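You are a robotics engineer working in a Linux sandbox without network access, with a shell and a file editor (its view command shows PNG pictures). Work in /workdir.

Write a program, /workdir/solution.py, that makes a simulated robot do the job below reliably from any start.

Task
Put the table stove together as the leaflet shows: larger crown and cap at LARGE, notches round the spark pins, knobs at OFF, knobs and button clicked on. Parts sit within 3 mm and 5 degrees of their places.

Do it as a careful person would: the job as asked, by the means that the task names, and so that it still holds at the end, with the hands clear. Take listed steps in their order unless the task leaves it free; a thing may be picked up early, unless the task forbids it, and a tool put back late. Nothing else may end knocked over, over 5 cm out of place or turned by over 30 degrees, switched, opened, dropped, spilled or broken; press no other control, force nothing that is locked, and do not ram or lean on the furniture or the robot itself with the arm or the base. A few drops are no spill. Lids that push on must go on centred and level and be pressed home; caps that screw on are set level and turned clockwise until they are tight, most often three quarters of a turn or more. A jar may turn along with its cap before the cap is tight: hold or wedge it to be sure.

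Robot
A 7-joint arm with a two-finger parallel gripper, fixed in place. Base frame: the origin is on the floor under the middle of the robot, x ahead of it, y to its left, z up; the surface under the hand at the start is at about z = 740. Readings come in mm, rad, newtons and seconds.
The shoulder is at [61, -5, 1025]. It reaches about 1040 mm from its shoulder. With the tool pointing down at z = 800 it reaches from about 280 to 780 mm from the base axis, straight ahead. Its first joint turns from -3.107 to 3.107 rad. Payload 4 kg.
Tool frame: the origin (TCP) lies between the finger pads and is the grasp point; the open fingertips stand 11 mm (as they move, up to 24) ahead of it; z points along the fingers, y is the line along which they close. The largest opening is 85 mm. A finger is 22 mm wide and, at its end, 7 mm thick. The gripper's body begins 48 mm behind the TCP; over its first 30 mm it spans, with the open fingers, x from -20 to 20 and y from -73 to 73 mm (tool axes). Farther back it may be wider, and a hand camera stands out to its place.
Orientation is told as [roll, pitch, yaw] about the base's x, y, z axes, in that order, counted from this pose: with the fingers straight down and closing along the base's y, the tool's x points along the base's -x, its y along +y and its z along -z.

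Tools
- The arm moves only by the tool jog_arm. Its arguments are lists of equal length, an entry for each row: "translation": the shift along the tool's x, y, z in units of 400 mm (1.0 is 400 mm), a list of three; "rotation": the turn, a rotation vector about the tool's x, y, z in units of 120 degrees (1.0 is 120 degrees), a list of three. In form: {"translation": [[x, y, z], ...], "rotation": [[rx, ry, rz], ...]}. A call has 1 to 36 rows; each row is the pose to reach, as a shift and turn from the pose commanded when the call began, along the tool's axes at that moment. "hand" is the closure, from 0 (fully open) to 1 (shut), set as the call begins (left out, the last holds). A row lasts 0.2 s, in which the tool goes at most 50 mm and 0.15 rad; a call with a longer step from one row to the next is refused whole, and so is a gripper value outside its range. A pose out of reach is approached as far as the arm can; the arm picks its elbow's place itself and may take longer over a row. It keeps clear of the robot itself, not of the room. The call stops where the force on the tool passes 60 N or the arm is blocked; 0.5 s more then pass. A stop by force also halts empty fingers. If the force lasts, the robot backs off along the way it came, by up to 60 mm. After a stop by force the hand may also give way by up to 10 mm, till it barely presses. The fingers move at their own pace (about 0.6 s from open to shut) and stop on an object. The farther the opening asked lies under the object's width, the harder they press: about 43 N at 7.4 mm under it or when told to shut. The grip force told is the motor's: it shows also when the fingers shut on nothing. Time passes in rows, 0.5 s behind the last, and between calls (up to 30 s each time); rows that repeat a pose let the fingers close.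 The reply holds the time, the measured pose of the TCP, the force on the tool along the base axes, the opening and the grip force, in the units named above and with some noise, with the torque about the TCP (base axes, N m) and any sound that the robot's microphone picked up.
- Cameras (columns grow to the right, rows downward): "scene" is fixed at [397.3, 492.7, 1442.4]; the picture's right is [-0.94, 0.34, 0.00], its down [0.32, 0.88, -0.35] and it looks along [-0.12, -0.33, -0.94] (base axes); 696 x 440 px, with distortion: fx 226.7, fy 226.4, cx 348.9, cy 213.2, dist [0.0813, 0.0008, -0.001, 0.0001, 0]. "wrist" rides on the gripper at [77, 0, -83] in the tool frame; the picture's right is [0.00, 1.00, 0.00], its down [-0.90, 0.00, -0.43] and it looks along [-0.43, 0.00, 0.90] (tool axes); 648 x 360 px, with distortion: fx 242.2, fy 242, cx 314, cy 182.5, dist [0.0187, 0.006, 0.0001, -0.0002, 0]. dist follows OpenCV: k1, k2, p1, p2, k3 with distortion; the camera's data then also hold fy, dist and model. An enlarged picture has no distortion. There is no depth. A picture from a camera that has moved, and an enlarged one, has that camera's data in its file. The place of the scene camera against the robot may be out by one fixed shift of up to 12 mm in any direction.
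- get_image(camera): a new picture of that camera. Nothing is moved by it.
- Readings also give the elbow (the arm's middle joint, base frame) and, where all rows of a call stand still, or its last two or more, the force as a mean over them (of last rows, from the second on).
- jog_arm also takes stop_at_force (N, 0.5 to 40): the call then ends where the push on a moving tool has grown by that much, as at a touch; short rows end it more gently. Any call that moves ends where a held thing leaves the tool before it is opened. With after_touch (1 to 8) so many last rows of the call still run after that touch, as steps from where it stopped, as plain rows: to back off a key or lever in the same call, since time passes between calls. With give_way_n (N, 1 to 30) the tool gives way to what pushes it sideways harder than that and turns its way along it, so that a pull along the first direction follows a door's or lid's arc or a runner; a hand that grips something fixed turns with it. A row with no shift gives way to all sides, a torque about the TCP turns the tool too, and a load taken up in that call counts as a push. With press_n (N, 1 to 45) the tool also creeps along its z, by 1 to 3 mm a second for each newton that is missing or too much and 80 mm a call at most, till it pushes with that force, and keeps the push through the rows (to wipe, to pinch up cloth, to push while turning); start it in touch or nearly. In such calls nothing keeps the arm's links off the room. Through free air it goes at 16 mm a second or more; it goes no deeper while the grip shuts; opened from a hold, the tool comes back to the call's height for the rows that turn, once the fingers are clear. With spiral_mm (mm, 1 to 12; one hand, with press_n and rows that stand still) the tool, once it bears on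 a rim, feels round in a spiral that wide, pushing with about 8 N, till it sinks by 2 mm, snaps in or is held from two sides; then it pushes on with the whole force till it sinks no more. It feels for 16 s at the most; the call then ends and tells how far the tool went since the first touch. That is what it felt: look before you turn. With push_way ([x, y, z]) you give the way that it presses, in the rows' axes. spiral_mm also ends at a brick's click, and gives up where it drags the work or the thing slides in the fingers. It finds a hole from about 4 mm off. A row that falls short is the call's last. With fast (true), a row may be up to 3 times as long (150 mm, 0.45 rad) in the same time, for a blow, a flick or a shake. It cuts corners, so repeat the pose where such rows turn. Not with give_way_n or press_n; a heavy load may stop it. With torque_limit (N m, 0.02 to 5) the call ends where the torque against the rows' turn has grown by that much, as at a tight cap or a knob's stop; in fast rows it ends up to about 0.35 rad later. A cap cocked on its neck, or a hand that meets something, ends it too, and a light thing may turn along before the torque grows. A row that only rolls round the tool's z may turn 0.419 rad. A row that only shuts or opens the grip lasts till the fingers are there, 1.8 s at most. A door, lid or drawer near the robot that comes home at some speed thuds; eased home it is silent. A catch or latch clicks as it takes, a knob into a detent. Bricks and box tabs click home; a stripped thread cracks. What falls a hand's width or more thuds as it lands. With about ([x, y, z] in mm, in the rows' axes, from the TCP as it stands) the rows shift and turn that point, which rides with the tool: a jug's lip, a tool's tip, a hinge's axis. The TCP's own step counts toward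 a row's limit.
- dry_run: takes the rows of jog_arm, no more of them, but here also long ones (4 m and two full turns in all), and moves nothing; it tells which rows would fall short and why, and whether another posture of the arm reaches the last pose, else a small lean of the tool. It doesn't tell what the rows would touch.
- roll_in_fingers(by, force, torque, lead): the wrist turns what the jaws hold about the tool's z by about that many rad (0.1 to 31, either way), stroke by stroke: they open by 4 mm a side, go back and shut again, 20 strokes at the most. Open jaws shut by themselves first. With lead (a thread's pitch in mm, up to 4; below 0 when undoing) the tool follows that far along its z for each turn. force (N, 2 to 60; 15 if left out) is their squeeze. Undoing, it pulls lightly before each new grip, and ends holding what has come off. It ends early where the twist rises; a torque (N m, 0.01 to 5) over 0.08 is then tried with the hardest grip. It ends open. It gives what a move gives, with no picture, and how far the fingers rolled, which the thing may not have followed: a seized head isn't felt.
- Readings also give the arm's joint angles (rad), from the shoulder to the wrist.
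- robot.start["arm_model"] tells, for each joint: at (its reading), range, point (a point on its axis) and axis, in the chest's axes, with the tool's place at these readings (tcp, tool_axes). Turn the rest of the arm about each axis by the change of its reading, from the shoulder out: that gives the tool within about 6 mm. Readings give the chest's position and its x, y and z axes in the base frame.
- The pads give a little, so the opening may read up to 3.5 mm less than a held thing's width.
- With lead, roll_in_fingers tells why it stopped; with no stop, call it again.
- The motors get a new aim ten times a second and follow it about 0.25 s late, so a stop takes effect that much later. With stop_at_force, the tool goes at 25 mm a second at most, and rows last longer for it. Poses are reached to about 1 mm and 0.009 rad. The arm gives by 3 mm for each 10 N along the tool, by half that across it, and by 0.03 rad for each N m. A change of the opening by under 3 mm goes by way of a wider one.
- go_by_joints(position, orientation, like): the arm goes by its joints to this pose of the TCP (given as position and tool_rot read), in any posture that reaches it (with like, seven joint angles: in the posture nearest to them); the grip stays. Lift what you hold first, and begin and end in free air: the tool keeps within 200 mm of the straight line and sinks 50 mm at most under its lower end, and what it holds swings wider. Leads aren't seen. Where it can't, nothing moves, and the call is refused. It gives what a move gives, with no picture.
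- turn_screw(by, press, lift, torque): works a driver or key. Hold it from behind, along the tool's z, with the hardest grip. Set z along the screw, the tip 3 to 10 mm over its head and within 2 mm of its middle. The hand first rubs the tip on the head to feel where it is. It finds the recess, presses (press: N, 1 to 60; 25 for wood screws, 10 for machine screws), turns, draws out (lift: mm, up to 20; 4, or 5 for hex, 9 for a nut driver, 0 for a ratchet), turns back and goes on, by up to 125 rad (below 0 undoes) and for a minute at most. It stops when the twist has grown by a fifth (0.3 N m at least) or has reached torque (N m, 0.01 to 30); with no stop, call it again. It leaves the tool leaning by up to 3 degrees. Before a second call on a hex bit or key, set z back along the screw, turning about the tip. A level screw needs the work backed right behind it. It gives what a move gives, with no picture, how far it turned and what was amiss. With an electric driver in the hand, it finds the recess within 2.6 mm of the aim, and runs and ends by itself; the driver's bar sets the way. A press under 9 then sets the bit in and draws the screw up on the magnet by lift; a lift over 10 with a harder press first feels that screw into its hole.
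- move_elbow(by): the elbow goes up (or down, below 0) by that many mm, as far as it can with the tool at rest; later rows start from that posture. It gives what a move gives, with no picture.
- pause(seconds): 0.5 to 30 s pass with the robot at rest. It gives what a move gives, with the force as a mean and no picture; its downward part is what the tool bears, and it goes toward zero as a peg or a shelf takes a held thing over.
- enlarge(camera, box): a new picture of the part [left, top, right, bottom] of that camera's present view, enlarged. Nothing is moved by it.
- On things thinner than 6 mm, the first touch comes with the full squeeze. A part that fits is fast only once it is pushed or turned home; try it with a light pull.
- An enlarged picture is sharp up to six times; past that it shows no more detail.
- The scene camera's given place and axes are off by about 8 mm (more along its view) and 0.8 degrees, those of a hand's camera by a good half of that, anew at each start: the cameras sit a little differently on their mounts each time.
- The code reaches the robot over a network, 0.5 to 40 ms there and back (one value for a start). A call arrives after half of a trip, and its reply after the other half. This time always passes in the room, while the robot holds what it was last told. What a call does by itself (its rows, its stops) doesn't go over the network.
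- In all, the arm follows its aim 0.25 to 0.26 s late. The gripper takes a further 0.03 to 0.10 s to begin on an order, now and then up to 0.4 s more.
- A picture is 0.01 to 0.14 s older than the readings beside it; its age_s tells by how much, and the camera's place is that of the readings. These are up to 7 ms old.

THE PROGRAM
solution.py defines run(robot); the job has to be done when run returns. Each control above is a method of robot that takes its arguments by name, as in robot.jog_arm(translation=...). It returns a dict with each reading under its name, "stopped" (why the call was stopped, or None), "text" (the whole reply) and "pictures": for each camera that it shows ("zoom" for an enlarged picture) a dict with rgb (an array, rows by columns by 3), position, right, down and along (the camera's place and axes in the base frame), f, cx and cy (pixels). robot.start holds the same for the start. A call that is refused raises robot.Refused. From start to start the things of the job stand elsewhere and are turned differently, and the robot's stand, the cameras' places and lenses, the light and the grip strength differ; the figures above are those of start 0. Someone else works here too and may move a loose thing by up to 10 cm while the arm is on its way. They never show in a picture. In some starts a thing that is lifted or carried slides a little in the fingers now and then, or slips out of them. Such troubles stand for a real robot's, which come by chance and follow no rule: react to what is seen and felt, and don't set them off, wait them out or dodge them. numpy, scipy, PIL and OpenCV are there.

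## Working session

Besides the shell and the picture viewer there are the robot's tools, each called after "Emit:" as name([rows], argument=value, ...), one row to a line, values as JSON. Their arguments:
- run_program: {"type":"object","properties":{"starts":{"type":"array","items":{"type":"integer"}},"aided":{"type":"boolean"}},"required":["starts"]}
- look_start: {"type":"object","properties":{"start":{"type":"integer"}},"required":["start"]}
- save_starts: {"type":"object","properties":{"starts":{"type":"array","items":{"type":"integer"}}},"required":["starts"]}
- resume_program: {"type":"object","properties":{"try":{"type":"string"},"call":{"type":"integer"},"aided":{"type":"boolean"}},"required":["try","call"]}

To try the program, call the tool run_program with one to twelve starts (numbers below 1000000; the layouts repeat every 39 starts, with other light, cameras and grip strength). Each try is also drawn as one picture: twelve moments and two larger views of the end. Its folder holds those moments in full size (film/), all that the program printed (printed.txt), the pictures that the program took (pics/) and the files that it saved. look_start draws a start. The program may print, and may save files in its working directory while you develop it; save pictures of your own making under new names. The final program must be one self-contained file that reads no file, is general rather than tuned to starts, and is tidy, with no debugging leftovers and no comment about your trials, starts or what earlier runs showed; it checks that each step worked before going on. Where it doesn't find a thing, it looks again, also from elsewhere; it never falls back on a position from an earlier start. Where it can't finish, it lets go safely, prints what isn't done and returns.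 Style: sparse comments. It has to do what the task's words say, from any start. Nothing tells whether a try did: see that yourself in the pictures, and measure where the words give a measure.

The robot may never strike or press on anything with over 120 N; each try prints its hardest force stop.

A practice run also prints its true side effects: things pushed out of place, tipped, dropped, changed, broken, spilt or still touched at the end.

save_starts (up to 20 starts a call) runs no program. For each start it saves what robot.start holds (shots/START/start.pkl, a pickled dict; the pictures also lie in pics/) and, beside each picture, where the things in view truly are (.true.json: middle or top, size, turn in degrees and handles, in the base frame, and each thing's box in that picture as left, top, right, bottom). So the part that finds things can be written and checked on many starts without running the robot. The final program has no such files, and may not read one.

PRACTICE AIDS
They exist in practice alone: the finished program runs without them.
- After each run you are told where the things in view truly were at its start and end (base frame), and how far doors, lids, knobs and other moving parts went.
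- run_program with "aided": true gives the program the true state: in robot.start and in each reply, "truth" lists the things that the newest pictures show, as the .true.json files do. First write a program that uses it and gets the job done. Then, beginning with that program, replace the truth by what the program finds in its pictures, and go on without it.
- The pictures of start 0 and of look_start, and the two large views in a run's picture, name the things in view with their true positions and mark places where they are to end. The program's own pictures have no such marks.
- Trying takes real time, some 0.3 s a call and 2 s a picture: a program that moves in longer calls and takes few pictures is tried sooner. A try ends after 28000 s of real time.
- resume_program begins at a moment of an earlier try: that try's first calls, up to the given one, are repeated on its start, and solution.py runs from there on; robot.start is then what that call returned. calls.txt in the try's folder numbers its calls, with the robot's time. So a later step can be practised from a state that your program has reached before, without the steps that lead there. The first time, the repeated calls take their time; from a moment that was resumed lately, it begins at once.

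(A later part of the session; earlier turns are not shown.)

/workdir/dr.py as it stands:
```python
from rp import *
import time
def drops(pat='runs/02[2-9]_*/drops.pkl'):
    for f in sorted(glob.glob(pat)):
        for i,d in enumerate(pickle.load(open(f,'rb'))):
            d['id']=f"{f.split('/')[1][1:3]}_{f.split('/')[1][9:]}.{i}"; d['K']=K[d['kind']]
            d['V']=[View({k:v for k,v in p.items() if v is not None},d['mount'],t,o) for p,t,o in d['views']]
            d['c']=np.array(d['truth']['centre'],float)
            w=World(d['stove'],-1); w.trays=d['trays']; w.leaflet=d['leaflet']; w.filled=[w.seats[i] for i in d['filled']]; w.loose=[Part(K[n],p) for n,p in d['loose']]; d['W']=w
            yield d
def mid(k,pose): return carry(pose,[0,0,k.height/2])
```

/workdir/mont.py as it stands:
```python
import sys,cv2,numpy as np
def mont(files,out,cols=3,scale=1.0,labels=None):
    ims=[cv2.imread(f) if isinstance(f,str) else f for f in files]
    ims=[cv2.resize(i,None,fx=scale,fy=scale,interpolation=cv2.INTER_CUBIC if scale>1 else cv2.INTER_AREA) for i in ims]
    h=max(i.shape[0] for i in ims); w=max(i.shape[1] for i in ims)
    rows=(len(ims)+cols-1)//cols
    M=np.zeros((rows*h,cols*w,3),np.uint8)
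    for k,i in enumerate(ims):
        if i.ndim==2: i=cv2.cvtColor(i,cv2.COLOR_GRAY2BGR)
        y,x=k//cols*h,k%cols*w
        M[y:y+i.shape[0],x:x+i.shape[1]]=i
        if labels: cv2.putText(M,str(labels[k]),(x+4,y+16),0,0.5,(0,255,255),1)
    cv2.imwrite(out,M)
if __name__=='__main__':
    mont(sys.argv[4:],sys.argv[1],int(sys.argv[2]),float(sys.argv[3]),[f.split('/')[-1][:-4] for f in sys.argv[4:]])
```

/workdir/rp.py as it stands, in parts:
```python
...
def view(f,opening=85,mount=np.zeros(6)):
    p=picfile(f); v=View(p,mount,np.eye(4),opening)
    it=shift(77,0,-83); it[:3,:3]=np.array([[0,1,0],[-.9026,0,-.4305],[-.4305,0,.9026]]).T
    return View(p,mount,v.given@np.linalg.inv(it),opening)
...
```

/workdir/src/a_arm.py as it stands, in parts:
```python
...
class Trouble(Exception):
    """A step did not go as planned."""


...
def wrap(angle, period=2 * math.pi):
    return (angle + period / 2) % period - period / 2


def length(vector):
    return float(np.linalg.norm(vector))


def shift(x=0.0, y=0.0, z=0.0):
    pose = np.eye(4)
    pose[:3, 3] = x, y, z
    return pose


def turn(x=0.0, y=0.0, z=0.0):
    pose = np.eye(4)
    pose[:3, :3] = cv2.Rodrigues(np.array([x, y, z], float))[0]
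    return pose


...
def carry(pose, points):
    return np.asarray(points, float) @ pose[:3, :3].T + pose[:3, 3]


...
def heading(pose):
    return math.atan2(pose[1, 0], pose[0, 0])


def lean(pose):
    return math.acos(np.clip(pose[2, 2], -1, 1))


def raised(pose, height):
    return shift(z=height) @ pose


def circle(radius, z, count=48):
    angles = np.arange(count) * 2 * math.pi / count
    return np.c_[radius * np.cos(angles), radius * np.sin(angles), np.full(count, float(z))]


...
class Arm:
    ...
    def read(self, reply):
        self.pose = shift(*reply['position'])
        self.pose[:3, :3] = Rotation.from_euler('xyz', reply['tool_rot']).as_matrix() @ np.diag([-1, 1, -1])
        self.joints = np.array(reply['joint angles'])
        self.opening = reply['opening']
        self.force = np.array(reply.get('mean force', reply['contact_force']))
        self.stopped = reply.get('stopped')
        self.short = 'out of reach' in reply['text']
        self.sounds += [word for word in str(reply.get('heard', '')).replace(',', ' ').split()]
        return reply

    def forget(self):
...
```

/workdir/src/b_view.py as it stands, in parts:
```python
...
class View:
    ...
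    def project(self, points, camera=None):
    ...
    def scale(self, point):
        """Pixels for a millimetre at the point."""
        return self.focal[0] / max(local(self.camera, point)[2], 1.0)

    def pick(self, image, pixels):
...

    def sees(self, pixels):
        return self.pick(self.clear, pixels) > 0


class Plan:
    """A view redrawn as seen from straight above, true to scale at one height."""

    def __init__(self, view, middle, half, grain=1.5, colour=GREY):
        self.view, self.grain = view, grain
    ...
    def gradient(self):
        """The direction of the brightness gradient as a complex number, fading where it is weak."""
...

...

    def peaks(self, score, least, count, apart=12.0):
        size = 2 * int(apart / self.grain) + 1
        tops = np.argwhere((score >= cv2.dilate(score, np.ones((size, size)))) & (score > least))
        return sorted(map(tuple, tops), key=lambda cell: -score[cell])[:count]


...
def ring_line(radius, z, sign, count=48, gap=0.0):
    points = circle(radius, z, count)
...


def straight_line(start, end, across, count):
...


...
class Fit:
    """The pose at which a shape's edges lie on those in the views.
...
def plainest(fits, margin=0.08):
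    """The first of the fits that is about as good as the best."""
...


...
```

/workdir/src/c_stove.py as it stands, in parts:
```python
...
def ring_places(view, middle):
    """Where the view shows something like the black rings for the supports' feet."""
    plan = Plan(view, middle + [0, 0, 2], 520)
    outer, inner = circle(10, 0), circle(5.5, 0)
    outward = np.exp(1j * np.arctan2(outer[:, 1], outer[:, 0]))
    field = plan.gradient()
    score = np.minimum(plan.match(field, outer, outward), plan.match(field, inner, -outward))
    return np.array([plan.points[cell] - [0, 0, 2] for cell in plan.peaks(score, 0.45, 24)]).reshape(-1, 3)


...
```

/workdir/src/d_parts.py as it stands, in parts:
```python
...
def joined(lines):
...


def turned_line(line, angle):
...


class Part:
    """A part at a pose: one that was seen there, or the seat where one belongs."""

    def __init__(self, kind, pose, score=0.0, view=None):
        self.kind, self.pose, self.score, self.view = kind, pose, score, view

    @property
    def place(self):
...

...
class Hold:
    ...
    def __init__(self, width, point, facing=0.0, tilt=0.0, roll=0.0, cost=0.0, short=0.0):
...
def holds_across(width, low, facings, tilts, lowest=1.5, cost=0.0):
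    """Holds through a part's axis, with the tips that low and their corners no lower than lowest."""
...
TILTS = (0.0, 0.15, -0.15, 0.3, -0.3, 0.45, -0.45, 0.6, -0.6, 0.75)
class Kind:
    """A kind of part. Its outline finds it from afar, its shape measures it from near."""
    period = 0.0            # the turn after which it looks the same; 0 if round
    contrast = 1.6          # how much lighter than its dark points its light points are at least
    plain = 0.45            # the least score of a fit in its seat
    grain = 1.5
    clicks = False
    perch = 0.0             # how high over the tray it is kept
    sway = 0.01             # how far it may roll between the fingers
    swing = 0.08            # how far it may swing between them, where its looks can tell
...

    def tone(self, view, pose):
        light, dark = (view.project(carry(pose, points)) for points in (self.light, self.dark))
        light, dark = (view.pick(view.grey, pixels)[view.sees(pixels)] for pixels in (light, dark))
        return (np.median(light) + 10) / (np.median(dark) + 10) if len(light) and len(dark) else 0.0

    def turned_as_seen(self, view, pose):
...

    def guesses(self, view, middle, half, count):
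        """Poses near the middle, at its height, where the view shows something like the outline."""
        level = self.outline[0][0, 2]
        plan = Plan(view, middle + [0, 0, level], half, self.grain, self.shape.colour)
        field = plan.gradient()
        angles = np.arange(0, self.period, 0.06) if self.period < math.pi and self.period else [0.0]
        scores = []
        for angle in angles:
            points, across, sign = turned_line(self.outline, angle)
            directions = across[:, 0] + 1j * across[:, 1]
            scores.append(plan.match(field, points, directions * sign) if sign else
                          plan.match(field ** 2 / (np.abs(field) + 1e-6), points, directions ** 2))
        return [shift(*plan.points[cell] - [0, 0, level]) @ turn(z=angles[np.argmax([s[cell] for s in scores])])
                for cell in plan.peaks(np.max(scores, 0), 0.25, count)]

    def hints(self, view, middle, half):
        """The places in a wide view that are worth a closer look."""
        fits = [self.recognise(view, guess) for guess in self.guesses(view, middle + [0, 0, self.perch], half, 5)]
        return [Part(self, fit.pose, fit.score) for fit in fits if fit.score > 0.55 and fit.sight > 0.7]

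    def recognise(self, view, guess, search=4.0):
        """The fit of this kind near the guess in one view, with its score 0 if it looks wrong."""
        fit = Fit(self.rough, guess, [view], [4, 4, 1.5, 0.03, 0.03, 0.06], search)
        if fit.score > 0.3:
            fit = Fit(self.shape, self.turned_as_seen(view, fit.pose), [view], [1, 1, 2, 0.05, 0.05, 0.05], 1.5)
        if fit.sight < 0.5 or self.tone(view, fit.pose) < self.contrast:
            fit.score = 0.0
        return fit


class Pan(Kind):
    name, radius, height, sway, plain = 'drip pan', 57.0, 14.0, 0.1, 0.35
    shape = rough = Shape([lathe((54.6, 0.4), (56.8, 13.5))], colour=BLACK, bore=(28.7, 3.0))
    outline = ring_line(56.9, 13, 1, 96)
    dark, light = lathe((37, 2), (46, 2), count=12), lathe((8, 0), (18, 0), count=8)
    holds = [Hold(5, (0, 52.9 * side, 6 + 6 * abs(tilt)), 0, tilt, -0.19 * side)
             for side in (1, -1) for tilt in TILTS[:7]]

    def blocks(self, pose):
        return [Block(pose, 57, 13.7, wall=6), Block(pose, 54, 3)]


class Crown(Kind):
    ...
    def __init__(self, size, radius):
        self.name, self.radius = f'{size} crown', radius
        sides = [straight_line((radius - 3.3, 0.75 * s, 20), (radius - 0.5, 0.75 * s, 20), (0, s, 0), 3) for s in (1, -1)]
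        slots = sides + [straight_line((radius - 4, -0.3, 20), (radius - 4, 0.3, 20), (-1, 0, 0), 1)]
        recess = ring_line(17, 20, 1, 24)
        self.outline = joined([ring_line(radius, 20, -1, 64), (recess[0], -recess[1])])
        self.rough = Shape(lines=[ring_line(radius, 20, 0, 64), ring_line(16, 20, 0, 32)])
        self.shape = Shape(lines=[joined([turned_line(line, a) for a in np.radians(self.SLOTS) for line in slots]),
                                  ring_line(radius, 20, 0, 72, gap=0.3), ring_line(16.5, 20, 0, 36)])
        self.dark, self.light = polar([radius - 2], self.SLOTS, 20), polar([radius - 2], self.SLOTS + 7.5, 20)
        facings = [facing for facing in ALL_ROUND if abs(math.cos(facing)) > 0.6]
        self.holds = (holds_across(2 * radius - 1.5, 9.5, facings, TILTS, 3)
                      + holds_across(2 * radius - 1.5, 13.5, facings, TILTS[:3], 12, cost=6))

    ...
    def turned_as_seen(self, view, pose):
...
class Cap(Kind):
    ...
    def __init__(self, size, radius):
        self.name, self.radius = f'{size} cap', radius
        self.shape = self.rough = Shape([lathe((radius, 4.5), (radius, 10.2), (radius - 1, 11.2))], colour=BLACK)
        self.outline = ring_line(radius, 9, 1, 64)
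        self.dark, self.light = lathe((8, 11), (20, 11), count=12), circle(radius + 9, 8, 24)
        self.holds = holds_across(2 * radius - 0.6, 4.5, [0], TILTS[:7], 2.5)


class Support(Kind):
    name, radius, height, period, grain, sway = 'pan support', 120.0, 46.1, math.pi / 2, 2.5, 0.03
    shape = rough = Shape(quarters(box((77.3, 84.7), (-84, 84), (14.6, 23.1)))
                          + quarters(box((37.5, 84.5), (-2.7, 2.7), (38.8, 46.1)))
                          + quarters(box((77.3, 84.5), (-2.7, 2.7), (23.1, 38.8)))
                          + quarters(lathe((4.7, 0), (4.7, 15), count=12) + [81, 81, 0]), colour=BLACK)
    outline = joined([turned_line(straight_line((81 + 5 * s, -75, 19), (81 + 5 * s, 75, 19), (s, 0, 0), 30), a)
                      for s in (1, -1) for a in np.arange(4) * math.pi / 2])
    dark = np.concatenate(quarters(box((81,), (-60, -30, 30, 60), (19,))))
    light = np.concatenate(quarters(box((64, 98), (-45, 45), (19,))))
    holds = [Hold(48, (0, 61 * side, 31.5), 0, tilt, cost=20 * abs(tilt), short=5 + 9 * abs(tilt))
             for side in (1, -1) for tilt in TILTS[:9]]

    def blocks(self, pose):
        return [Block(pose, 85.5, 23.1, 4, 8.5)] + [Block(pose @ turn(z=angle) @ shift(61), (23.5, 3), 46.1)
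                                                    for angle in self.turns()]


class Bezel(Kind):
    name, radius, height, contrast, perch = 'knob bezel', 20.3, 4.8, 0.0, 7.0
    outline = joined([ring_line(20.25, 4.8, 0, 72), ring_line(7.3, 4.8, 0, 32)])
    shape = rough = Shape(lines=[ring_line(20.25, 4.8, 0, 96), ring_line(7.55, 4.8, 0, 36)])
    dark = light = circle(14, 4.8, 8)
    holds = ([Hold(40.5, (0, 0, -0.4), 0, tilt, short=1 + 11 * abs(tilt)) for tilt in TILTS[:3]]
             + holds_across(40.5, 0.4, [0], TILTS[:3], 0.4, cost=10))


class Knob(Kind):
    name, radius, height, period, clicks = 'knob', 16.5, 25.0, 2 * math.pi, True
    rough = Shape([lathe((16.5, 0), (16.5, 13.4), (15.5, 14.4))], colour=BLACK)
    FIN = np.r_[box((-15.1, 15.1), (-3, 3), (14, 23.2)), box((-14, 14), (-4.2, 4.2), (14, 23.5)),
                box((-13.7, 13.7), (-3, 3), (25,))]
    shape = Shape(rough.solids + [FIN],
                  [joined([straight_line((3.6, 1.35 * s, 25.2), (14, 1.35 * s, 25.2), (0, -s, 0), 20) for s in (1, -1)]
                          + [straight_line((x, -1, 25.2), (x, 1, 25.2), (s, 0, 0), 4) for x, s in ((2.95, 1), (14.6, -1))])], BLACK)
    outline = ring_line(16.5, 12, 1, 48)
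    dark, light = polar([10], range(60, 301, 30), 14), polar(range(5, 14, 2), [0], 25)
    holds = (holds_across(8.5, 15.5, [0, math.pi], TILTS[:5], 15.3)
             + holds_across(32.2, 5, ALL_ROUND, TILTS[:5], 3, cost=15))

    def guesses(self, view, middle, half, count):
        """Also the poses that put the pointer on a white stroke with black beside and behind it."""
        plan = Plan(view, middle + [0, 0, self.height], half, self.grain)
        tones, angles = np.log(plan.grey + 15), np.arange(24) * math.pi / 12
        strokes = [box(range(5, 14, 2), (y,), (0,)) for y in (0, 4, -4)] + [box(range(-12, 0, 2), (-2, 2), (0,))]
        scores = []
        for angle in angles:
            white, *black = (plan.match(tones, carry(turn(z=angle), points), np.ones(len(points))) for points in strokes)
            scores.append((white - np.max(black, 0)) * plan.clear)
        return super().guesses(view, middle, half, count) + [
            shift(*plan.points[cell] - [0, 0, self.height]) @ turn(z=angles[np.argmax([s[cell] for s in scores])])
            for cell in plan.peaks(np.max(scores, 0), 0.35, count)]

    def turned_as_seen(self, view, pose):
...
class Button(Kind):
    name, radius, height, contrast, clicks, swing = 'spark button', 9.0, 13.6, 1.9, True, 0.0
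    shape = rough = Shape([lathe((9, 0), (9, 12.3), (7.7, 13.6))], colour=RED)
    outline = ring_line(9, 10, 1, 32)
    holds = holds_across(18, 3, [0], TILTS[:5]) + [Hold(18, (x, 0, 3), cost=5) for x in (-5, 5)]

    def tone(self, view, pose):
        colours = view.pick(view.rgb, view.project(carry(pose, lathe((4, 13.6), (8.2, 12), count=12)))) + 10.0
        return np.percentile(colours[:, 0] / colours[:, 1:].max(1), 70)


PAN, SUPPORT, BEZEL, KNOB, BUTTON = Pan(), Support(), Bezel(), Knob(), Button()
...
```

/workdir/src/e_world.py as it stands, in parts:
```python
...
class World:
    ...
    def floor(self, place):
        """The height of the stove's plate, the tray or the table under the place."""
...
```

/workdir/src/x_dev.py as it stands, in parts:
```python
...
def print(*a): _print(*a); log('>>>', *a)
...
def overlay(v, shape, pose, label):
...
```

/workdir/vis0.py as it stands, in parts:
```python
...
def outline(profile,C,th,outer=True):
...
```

View /workdir/v/m1.png

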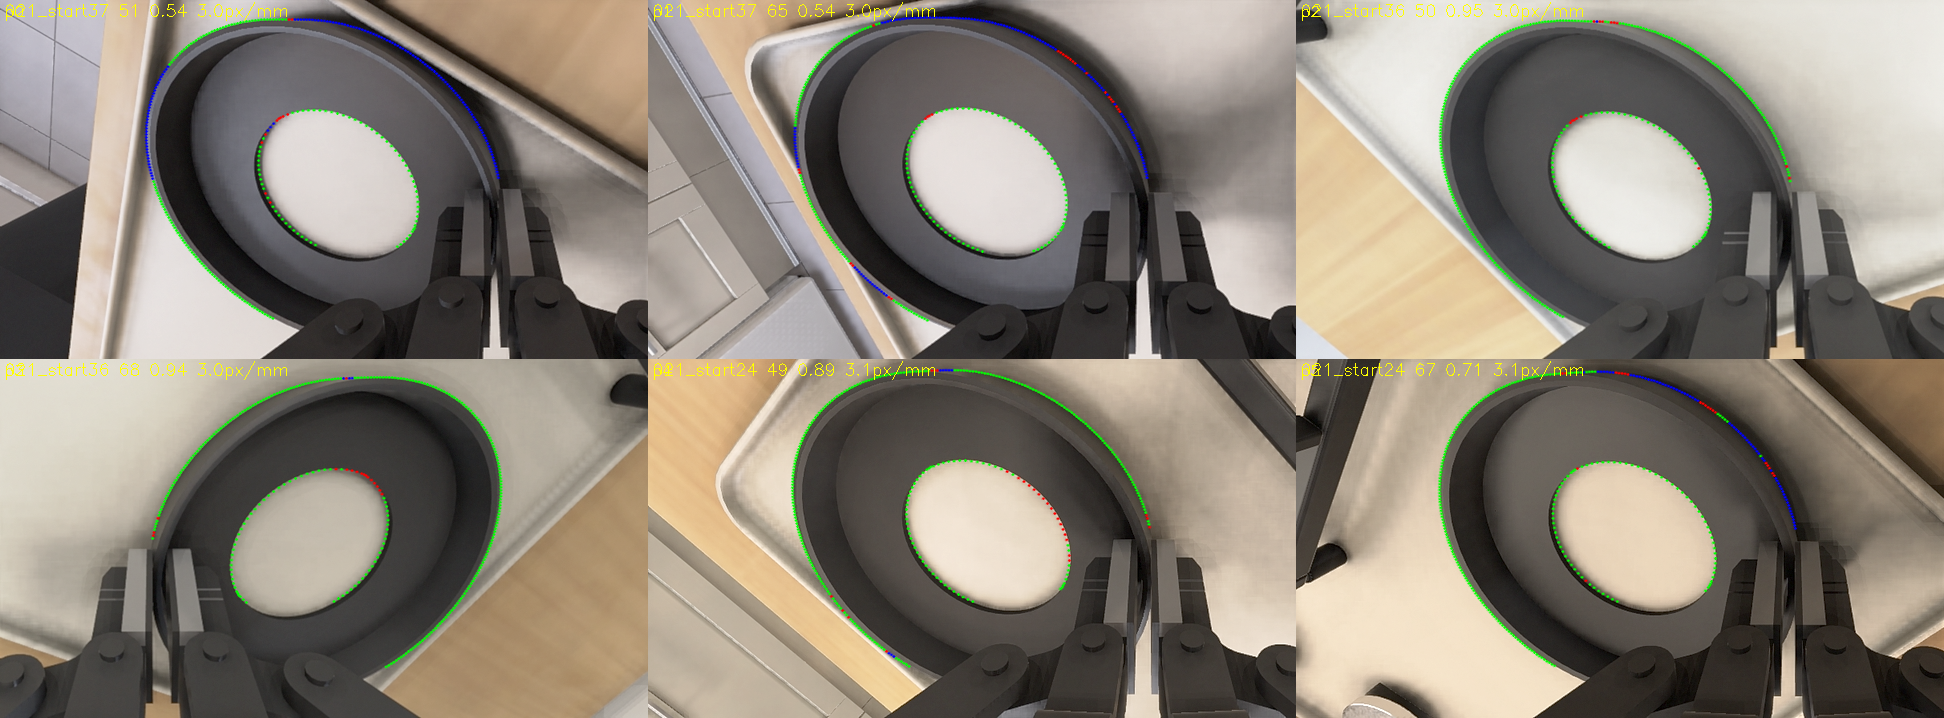

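```bash
cd /workdir; cp -r src old/src_022; python3 - <<'E'
import re
def sub(f,a,b,n=1):
    s=open(f).read(); assert s.count(a)>=1,(f,a); open(f,'w').write(s.replace(a,b) if n==0 else s.replace(a,b,n))
f='src/a_arm.py'
sub(f,'''    """A step did not go as planned."""
''','''    """A step did not go as planned, and may be tried again."""


class Stuck(Exception):
    """The job cannot go on."""
''')
sub(f,'''        self.sounds += [word for word in str(reply.get('heard', '')).replace(',', ' ').split()]
        return reply
''','''        self.sounds += str(reply.get('heard', '')).replace(',', ' ').split()
''')
f='src/d_parts.py'
sub(f,'''    def __init__(self, kind, pose, score=0.0, view=None):
        self.kind, self.pose, self.score, self.view = kind, pose, score, view
''','''    def __init__(self, kind, pose, score=0.0, views=()):
        self.kind, self.pose, self.score, self.views = kind, pose, score, list(views)
''')
sub(f,'''    def tone(self, view, pose):
        light, dark = (view.project(carry(pose, points)) for points in (self.light, self.dark))
        light, dark = (view.pick(view.grey, pixels)[view.sees(pixels)] for pixels in (light, dark))
        return (np.median(light) + 10) / (np.median(dark) + 10) if len(light) and len(dark) else 0.0
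''','''    def tone(self, view, pose):
        return view.brightness(carry(pose, self.light)) / view.brightness(carry(pose, self.dark))
''')
sub(f,'''        fits = [self.recognise(view, guess) for guess in self.guesses(view, middle + [0, 0, self.perch], half, 5)]''',
'''        fits = [self.recognise([view], guess) for guess in self.guesses(view, middle + [0, 0, self.perch], half, 5)]''')
sub(f,'''    def recognise(self, view, guess, search=4.0):
        """The fit of this kind near the guess in one view, with its score 0 if it looks wrong."""
        fit = Fit(self.rough, guess, [view], [4, 4, 1.5, 0.03, 0.03, 0.06], search)
        if fit.score > 0.3:
            fit = Fit(self.shape, self.turned_as_seen(view, fit.pose), [view], [1, 1, 2, 0.05, 0.05, 0.05], 1.5)
        if fit.sight < 0.5 or self.tone(view, fit.pose) < self.contrast:
            fit.score = 0.0
        return fit
''','''    def recognise(self, views, guess, slack=(4, 4, 1.5, 0.03, 0.03, 0.06), search=4.0):
        """The fit of this kind near the guess, with its score 0 if it looks wrong."""
        fit = Fit(self.rough, guess, views, slack, search)
        if fit.score > 0.3:
            fit = Fit(self.shape, self.turned_as_seen(views[0], fit.pose), views, [1, 1, 2, 0.05, 0.05, 0.05], 1.5)
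        if fit.sight < 0.5 or not self.tone(views[0], fit.pose) >= self.contrast:
            fit.score = 0.0
        return fit

    def recognise_aslant(self, views, guess):
        """The same for a part that may lean any way, and lie higher or lower than the guess."""
        ray = views[0].eye - guess[:3, 3]
        starts = [shift(*guess[:3, 3] + ray * higher / ray[2]) @ turn(z=heading(guess)) @ turn(*axis)
                  for axis in [(0, 0, 0), *circle(0.3, 0, 6)] for higher in (0, -14, 14)]
        poses = [Fit(self.rough, start, views, [5, 5, 8, 0.2, 0.2, 0.1], 6).pose for start in starts]
        return plainest([self.recognise(views, pose, [3, 3, 4, 0.1, 0.1, 0.05], 3) for pose in poses], 0.03)
''')
sub(f,'''        self.holds = holds_across(2 * radius - 0.6, 4.5, [0], TILTS[:7], 2.5)
''','''        self.holds = holds_across(2 * radius - 0.6, 4.5, [0], TILTS[:7], 2.5)

    def tone(self, view, pose):
        """Over a black drip pan, it is compared with the plate around that."""
        plate = view.brightness(carry(pose, circle(70, -15, 24)))
        return np.fmax(super().tone(view, pose), plate / view.brightness(carry(pose, self.dark)))
''')
f='src/b_view.py'
sub(f,'''        return self.pick(self.clear, pixels) > 0
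''','''        return self.pick(self.clear, pixels) > 0

    def brightness(self, points):
        pixels = self.project(points)
        values = self.pick(self.grey, pixels)[self.sees(pixels)]
        return np.median(values) + 10 if len(values) else math.nan
''')
E
cat > t24.py <<'E'
from dr import *
rng=np.random.default_rng(int(sys.argv[1]))
for d in drops():
    k=d['K']; t0=time.time(); views=[d['V'][2],d['V'][4]]
    ray=views[0].eye-d['c']; ray/=ray[2]
    g=shift(*d['c']+ray*rng.uniform(-12,12)+np.r_[rng.normal(0,1.5,2),0]-[0,0,k.height/2])@turn(z=math.radians(d['truth']['yaw'])*(k is SUPPORT))
    f=k.recognise_aslant(views,g); t=time.time()-t0
    f1=k.recognise_aslant(views[:1],g)
    e=mid(k,f.pose)-d['c']; dt=math.degrees(lean(f.pose))-d['truth']['tilt']
    if length(e)>1.8 or abs(dt)>2.5 or f.score<.7 or f1.score<.6:
        print(d['id'],k.name,d['truth']['tilt'],'%.0f'%dt,e.round(1),np.round(f.scores,2),'%.2f one %.2f tone %.1f'%(f.score,f1.score,k.tone(views[0],f.pose)),'yaw %.0f'%math.degrees(wrap(heading(f.pose)-math.radians(d['truth']['yaw']+90*(k is KNOB)),k.period or 1e-6)),'%.1fs'%t)
E
python3 t24.py 0
```

```text
22_10.6 knob 137 -93 [5.5 5.7 8. ] [0.56 0.52] 0.54 one 0.00 tone 4.1 yaw -95 0.8s
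22_11.5 small cap 0 1 [ 1.   1.1 -1.9] [0.96 0.77] 0.86 one 0.98 tone 4.3 yaw -0 0.7s
22_22.0 drip pan 13 -0 [-0.4  0.3  0.2] [0.68 0.62] 0.65 one 0.69 tone 3.7 yaw -0 1.0s
22_22.2 large cap 33 -1 [-1.  -0.3 -0.4] [0.71 0.6 ] 0.65 one 0.71 tone 5.4 yaw 0 0.7s
22_22.5 knob bezel 0 6 [-0.7 -0.8  1.3] [0.71 0.63] 0.67 one 0.71 tone 1.0 yaw -0 0.6s
22_5.8 knob 86 -42 [8.  0.7 1.3] [0.21 0.18] 0.20 one 0.27 tone 3.7 yaw -22 0.5s
22_7.0 small crown 63 -51 [ -0.8  -0.1 -10. ] [0.18 0.15] 0.00 one 0.00 tone 1.0 yaw -171 0.5s
22_7.2 small cap 116 -62 [-0.6  5.6  0.9] [0.29 0.41] 0.35 one 0.35 tone 4.4 yaw -0 0.5s
22_7.7 knob 0 15 [ 4.6  3.4 18.8] [0.37 0.56] 0.47 one 0.56 tone 2.1 yaw -4 1.0s
22_9.1 small cap 0 3 [-0.3  1.1  0. ] [0.63 0.47] 0.55 one 0.63 tone 3.1 yaw 0 0.9s
22_9.4 knob bezel 0 4 [-0.4  0.4  0.5] [0.78 0.5 ] 0.64 one 0.85 tone 1.0 yaw -0 1.0s
22_9.5 knob bezel 0 3 [ 0.   0.7 -0.9] [0.74 0.68] 0.71 one 0.78 tone 1.0 yaw -0 0.8s
22_9.6 knob 90 -79 [ 0.7  0.4 -9. ] [0.19 0.21] 0.00 one 0.00 tone 0.6 yaw -24 0.5s
```

```bash
cd /workdir; cat > t28.py <<'E'
from dr import *
fs=[]
for d in drops():
    if d['id'][3:] in sys.argv[1:]:
        k=d['K']; views=[d['V'][2],d['V'][4]]
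        g=shift(*d['c']-[0,0,k.height/2])
        f=k.recognise_aslant(views,g)
        for v in views:
            fs.append(f'v/p{len(fs)}.png'); cv2.imwrite(fs[-1],overlay(v,[(k.shape,f.pose,'%.2f'%f.score)]))
os.system('python3 mont.py v/m1.png 4 0.72 '+' '.join(fs))
E
python3 t28.py 7.7 10.6 5.8 9.6 7.0 7.2
```

```text
(no output)
```

View /workdir/v/m1.png

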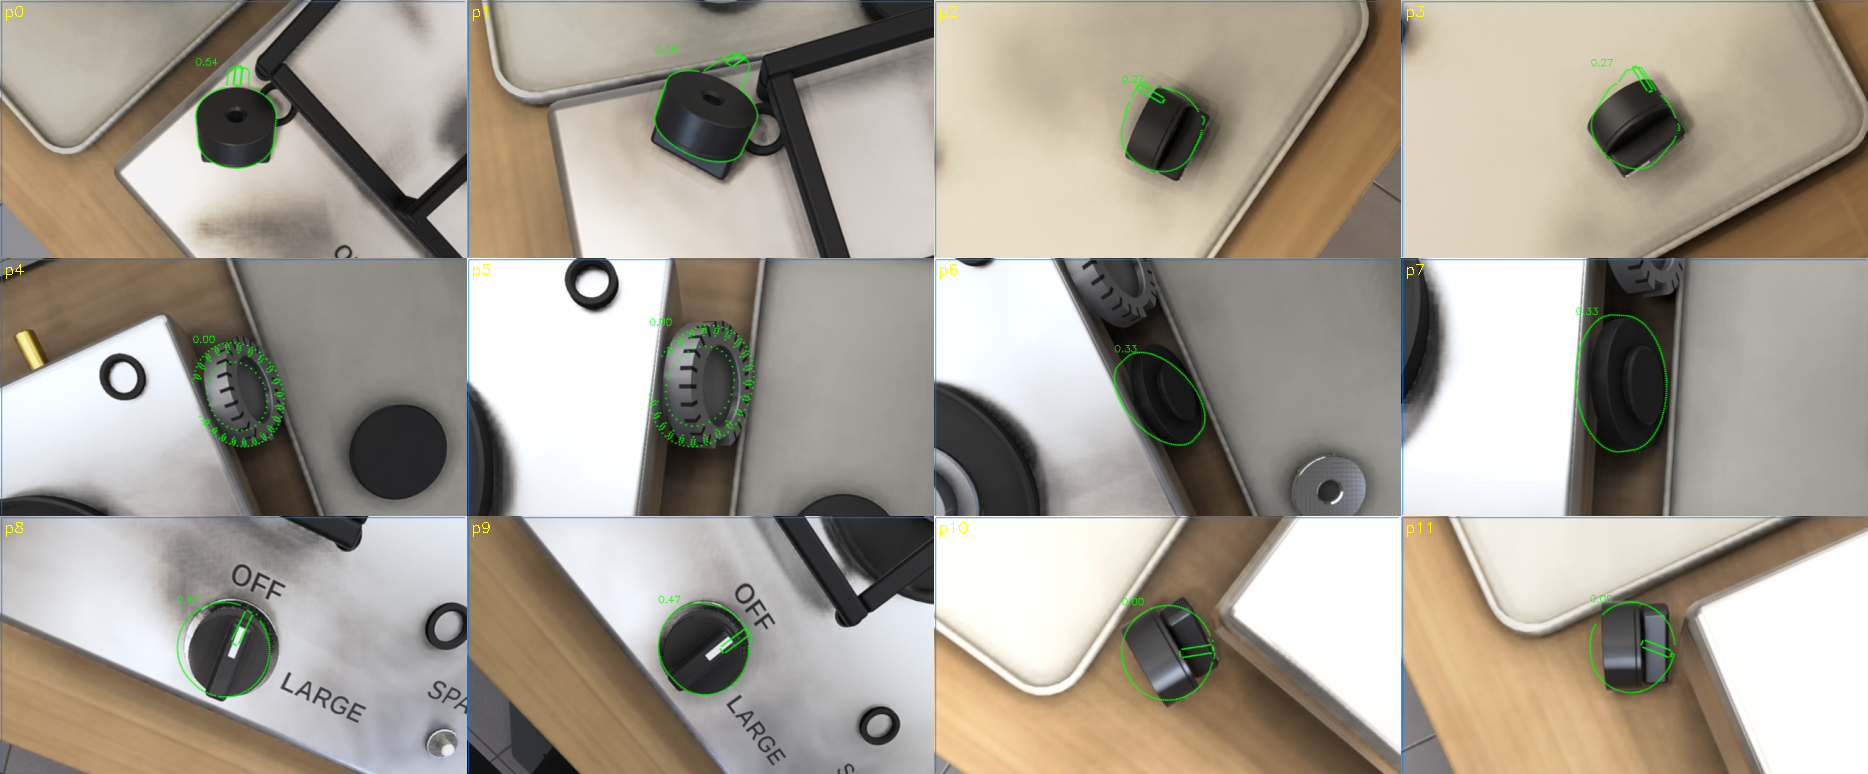

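```bash
cd /workdir; cat > t29.py <<'E'
from dr import *
for d in drops():
    if d['id'][3:] in sys.argv[1:]:
        k=d['K']; views=[d['V'][2],d['V'][4]]
        g=shift(*d['c']-[0,0,k.height/2])@turn(z=math.radians(d['truth']['yaw']+90))
        for vs in (views[:1],views[1:],views):
            for sh in (k.rough,k.shape):
                f=Fit(sh,g,vs,[3,3,4,.1,.1,.1],3); print(np.round(f.scores,2),f.change*[1,1,1,57,57,57])
        print([ (v.eye-d['c']).round() for v in views])
        cv2.imwrite('v/m1.png',np.hstack([overlay(v,[(k.shape,g),(k.shape,f.pose)],1.3)[:440] for v in views]))
E
python3 t29.py 7.7
```

```text
[0.48] [ 3.46 -1.02  8.75 -2.09 -4.42 -0.38]
[0.65] [ 3.47 -1.32  8.49 -4.12 -5.82  0.4 ]
[0.53] [ 3.09  0.26  8.51 -4.5  -1.45 -0.15]
[0.67] [ 3.27  0.61  8.17 -1.79 -6.11  1.02]
[0.31 0.5 ] [ 3.   -0.2   7.54 -5.85 -2.84 -1.8 ]
[0.5 0.7] [ 3.29  0.52  8.11 -2.07 -6.19  0.55]
[array([ 47.,  15., 204.]), array([ 32.,  33., 206.])]
```

View /workdir/v/m1.png

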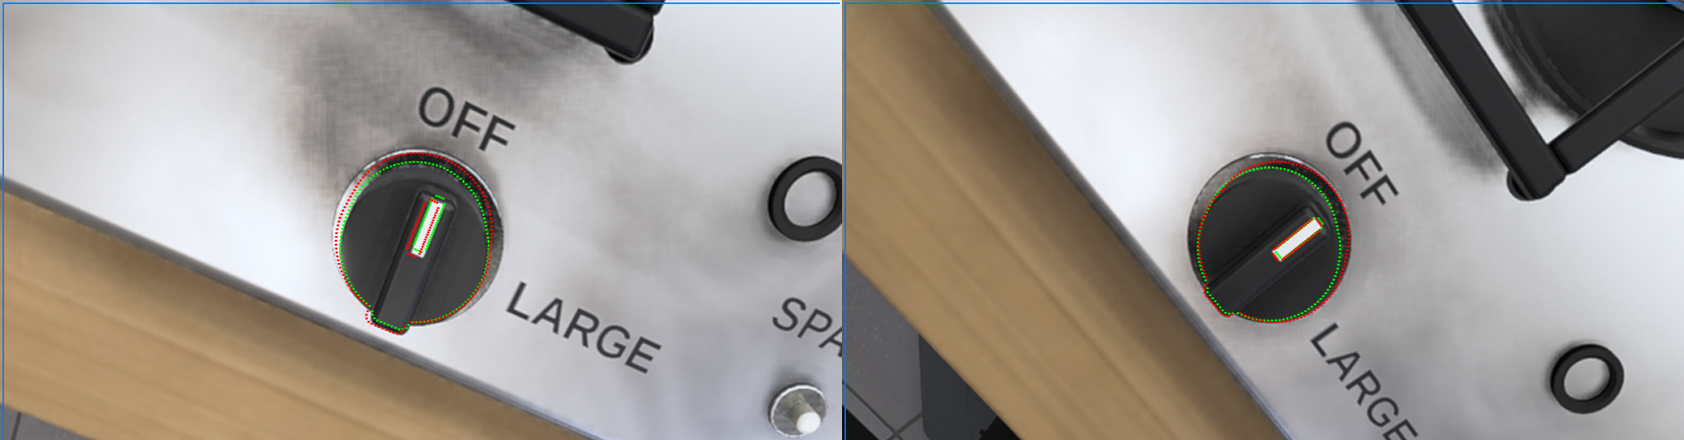

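```bash
cd /workdir; python3 - <<'E'
def sub(f,a,b,n=1):
    s=open(f).read(); assert s.count(a)>=1,(f,a); open(f,'w').write(s.replace(a,b) if n==0 else s.replace(a,b,n))
f='src/d_parts.py'
s=open(f).read()
i=s.index('    def guesses(self, view, middle, half, count):\n        """Poses near'); j=s.index('class Pan(Kind)')
s=s[:i]+'''    def guesses(self, view, middle, half, count):
        """Poses near the middle, at its height, where the view shows something like an outline."""
        level = self.outlines[0][0][0, 2]
        plan = Plan(view, middle + [0, 0, level], half, self.grain, self.shape.colour)
        field = plan.gradient()

        def match(points, across, sign):
            directions = across[:, 0] + 1j * across[:, 1]
            if sign:
                return plan.match(field, points, directions * sign)
            return plan.match(field ** 2 / (np.abs(field) + 1e-6), points, directions ** 2)

        angles = np.arange(0, self.period, 0.06) if 0 < self.period < math.pi else [0.0]
        return [shift(z=-level) @ pose for outline in self.outlines
                for pose in plan.poses([match(*turned_line(outline, angle)) for angle in angles], angles, 0.25, count)]

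    def hints(self, view, middle, half):
        """The places at the middle's height in a wide view that are worth a closer look."""
        fits = [self.recognise([view], guess) for guess in self.guesses(view, middle + [0, 0, self.perch], half, 5)]
        return [Part(self, fit.pose, fit.score) for fit in fits if fit.score > 0.55 and fit.sight > 0.7]

    def stray_hints(self, view, middle, half):
        """The same for a part that may lean, or lie on the stove or on other parts."""
        fits = [Fit(self.rough, guess, [view], [4, 4, 6, 0.15, 0.15, 0.06])
                for level in (0, 15, 30, 52, 64, 76) for guess in self.guesses(view, middle + [0, 0, level], half, 3)]
        return [Part(self, fit.pose, fit.score) for fit in fits if fit.score > 0.35 and fit.sight > 0.6]

    def refine(self, views, guess):
        """The fit of the shape close to the guess, with its score 0 if it looks wrong."""
        fit = Fit(self.shape, self.turned_as_seen(views[0], guess), views, [1, 1, 2, 0.05, 0.05, 0.05], 1.5)
        if fit.sight < 0.5 or not self.tone(views[0], fit.pose) >= self.contrast:
            fit.score = 0.0
        return fit

    def recognise(self, views, guess):
        fit = Fit(self.rough, guess, views, [4, 4, 1.5, 0.03, 0.03, 0.06])
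        return self.refine(views, fit.pose) if fit.score > 0.3 else fit

    def recognise_stray(self, views, guess):
        """Tries the guess as it is, and leaning every way, and higher and lower in the line of sight."""
        ray = views[0].eye - guess[:3, 3]
        starts = [shift(*guess[:3, 3] + ray * higher / ray[2]) @ turn(z=heading(guess)) @ turn(*axis)
                  for axis in [(0, 0, 0), *circle(0.3, 0, 6)] for higher in (0, -14, 14)]
        for slack, search in (([5, 5, 8, 0.2, 0.2, 0.1], 6), ([3, 3, 4, 0.1, 0.1, 0.05], 3)):
            starts = [Fit(self.rough, start, views, slack, search).pose for start in starts]
        return plainest([self.refine(views, start) for start in [guess, *starts]], 0.03)


'''+s[j:]
s=s.replace("outline = ring_line(56.9, 13, 1, 96)","outlines = [ring_line(56.9, 13, 1, 96)]")
s=s.replace("self.outline = joined([ring_line(radius, 20, -1, 64), (recess[0], -recess[1])])",
 "self.outlines = [joined([ring_line(radius, 20, sign, 64), (recess[0], -recess[1])]) for sign in (-1, 0)]")
s=s.replace("self.outline = ring_line(radius, 9, 1, 64)","self.outlines = [ring_line(radius, 9, 1, 64)]")
s=s.replace('''    outline = joined([turned_line(straight_line((81 + 5 * s, -75, 19), (81 + 5 * s, 75, 19), (s, 0, 0), 30), a)
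                      for s in (1, -1) for a in np.arange(4) * math.pi / 2])''','''    outlines = [joined([turned_line(straight_line((81 + 5 * s, -75, 19), (81 + 5 * s, 75, 19), (s, 0, 0), 30), a)
                        for s in (1, -1) for a in np.arange(4) * math.pi / 2])]''')
s=s.replace("outline = joined([ring_line(20.25, 4.8, 0, 72), ring_line(7.3, 4.8, 0, 32)])","outlines = [joined([ring_line(20.25, 4.8, 0, 72), ring_line(7.3, 4.8, 0, 32)])]")
s=s.replace("outline = ring_line(16.5, 12, 1, 48)","outlines = [ring_line(16.5, 12, 1, 48)]")
s=s.replace("outline = ring_line(9, 10, 1, 32)","outlines = [ring_line(9, 10, 1, 32)]")
s=s.replace('''        return super().guesses(view, middle, half, count) + [
            shift(*plan.points[cell] - [0, 0, self.height]) @ turn(z=angles[np.argmax([s[cell] for s in scores])])
            for cell in plan.peaks(np.max(scores, 0), 0.35, count)]
''','''        marks = [raised(pose, -self.height) for pose in plan.poses(scores, angles, 0.35, count)]
        return super().guesses(view, middle, half, count) + marks
''')
s=s.replace("return [shift(z=-level) @ pose for outline","return [raised(pose, -level) for outline")
s=s.replace("Its outline finds it from afar","Its outlines find it from afar")
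open(f,'w').write(s)
f='src/b_view.py'
sub(f,'''    def peaks(self, score, least, count, apart=12.0):
        size = 2 * int(apart / self.grain) + 1
        tops = np.argwhere((score >= cv2.dilate(score, np.ones((size, size)))) & (score > least))
        return sorted(map(tuple, tops), key=lambda cell: -score[cell])[:count]
''','''    def poses(self, scores, angles, least, count):
        """The best few places and turns, from a map of scores for each of the angles."""
        score, best = np.max(scores, 0), np.argmax(scores, 0)
        size = 2 * int(12 / self.grain) + 1
        tops = np.argwhere((score >= cv2.dilate(score, np.ones((size, size)))) & (score > least))
        return [shift(*self.points[cell]) @ turn(z=angles[best[cell]])
                for cell in sorted(map(tuple, tops), key=lambda cell: -score[cell])[:count]]
''')
sub('src/c_stove.py','''    return np.array([plan.points[cell] - [0, 0, 2] for cell in plan.peaks(score, 0.45, 24)]).reshape(-1, 3)''',
'''    return np.array([pose[:3, 3] - [0, 0, 2] for pose in plan.poses([score], [0], 0.45, 24)]).reshape(-1, 3)''')
E
cat > t23.py <<'E'
from dr import *
for d in drops():
    k=d['K']; v=d['V'][0]; w=d['W']; t0=time.time()
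    H=sorted(k.stray_hints(v,np.r_[d['at'][:2,3],w.table[2,3]+3],220),key=lambda h:-h.score); out=[]
    for h in H:
        if h.place[2]>w.floor(h.place)-12 and all(length(v.project(mid(k,h.pose))-v.project(mid(k,q.pose)))>0.6*k.radius*v.scale(h.place) for q in out): out.append(h)
    e=[length(v.project(mid(k,h.pose))-v.project(d['c']))/v.scale(d['c']) for h in out]
    i=int(np.argmin(e)) if e else -1
    if i<0 or i>0 or e[i]>3: print(d['id'],k.name,d['truth']['tilt'],'rank',i,'of',len(e),*([] if i<0 else ['err %.1f dz %.1f score %.2f'%(e[i],mid(k,out[i].pose)[2]-d['c'][2],out[i].score)]),np.round([h.score for h in out[:4]],2),'%.1fs'%(time.time()-t0))
E
python3 t23.py
```

```text
22_10.6 knob 137 rank 1 of 4 err 3.7 dz 11.4 score 0.70 [1.   0.7  0.41 0.4 ] 2.9s
22_11.5 small cap 0 rank 1 of 3 err 151.2 dz -74.0 score 0.52 [0.64 0.52 0.42] 0.2s
22_5.6 knob bezel 26 rank 0 of 1 err 3.7 dz 12.3 score 0.73 [0.73] 0.2s
22_5.8 knob 86 rank -1 of 0 [] 3.3s
22_7.0 small crown 63 rank 3 of 4 err 5.8 dz -20.7 score 0.46 [0.78 0.67 0.46 0.46] 0.4s
22_7.2 small cap 116 rank 2 of 3 err 2.3 dz -10.1 score 0.35 [0.6  0.4  0.35] 0.3s
22_7.3 pan support 13 rank 0 of 1 err 4.2 dz 3.0 score 0.48 [0.48] 1.4s
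22_7.4 pan support 15 rank 0 of 1 err 12.0 dz -26.5 score 0.41 [0.41] 1.3s
22_9.1 small cap 0 rank 0 of 1 err 150.6 dz -78.6 score 0.87 [0.87] 0.2s
22_9.3 pan support 1 rank -1 of 0 [] 1.4s
22_9.6 knob 90 rank 1 of 3 err 4.6 dz 20.2 score 0.45 [0.55 0.45 0.39] 3.2s
```

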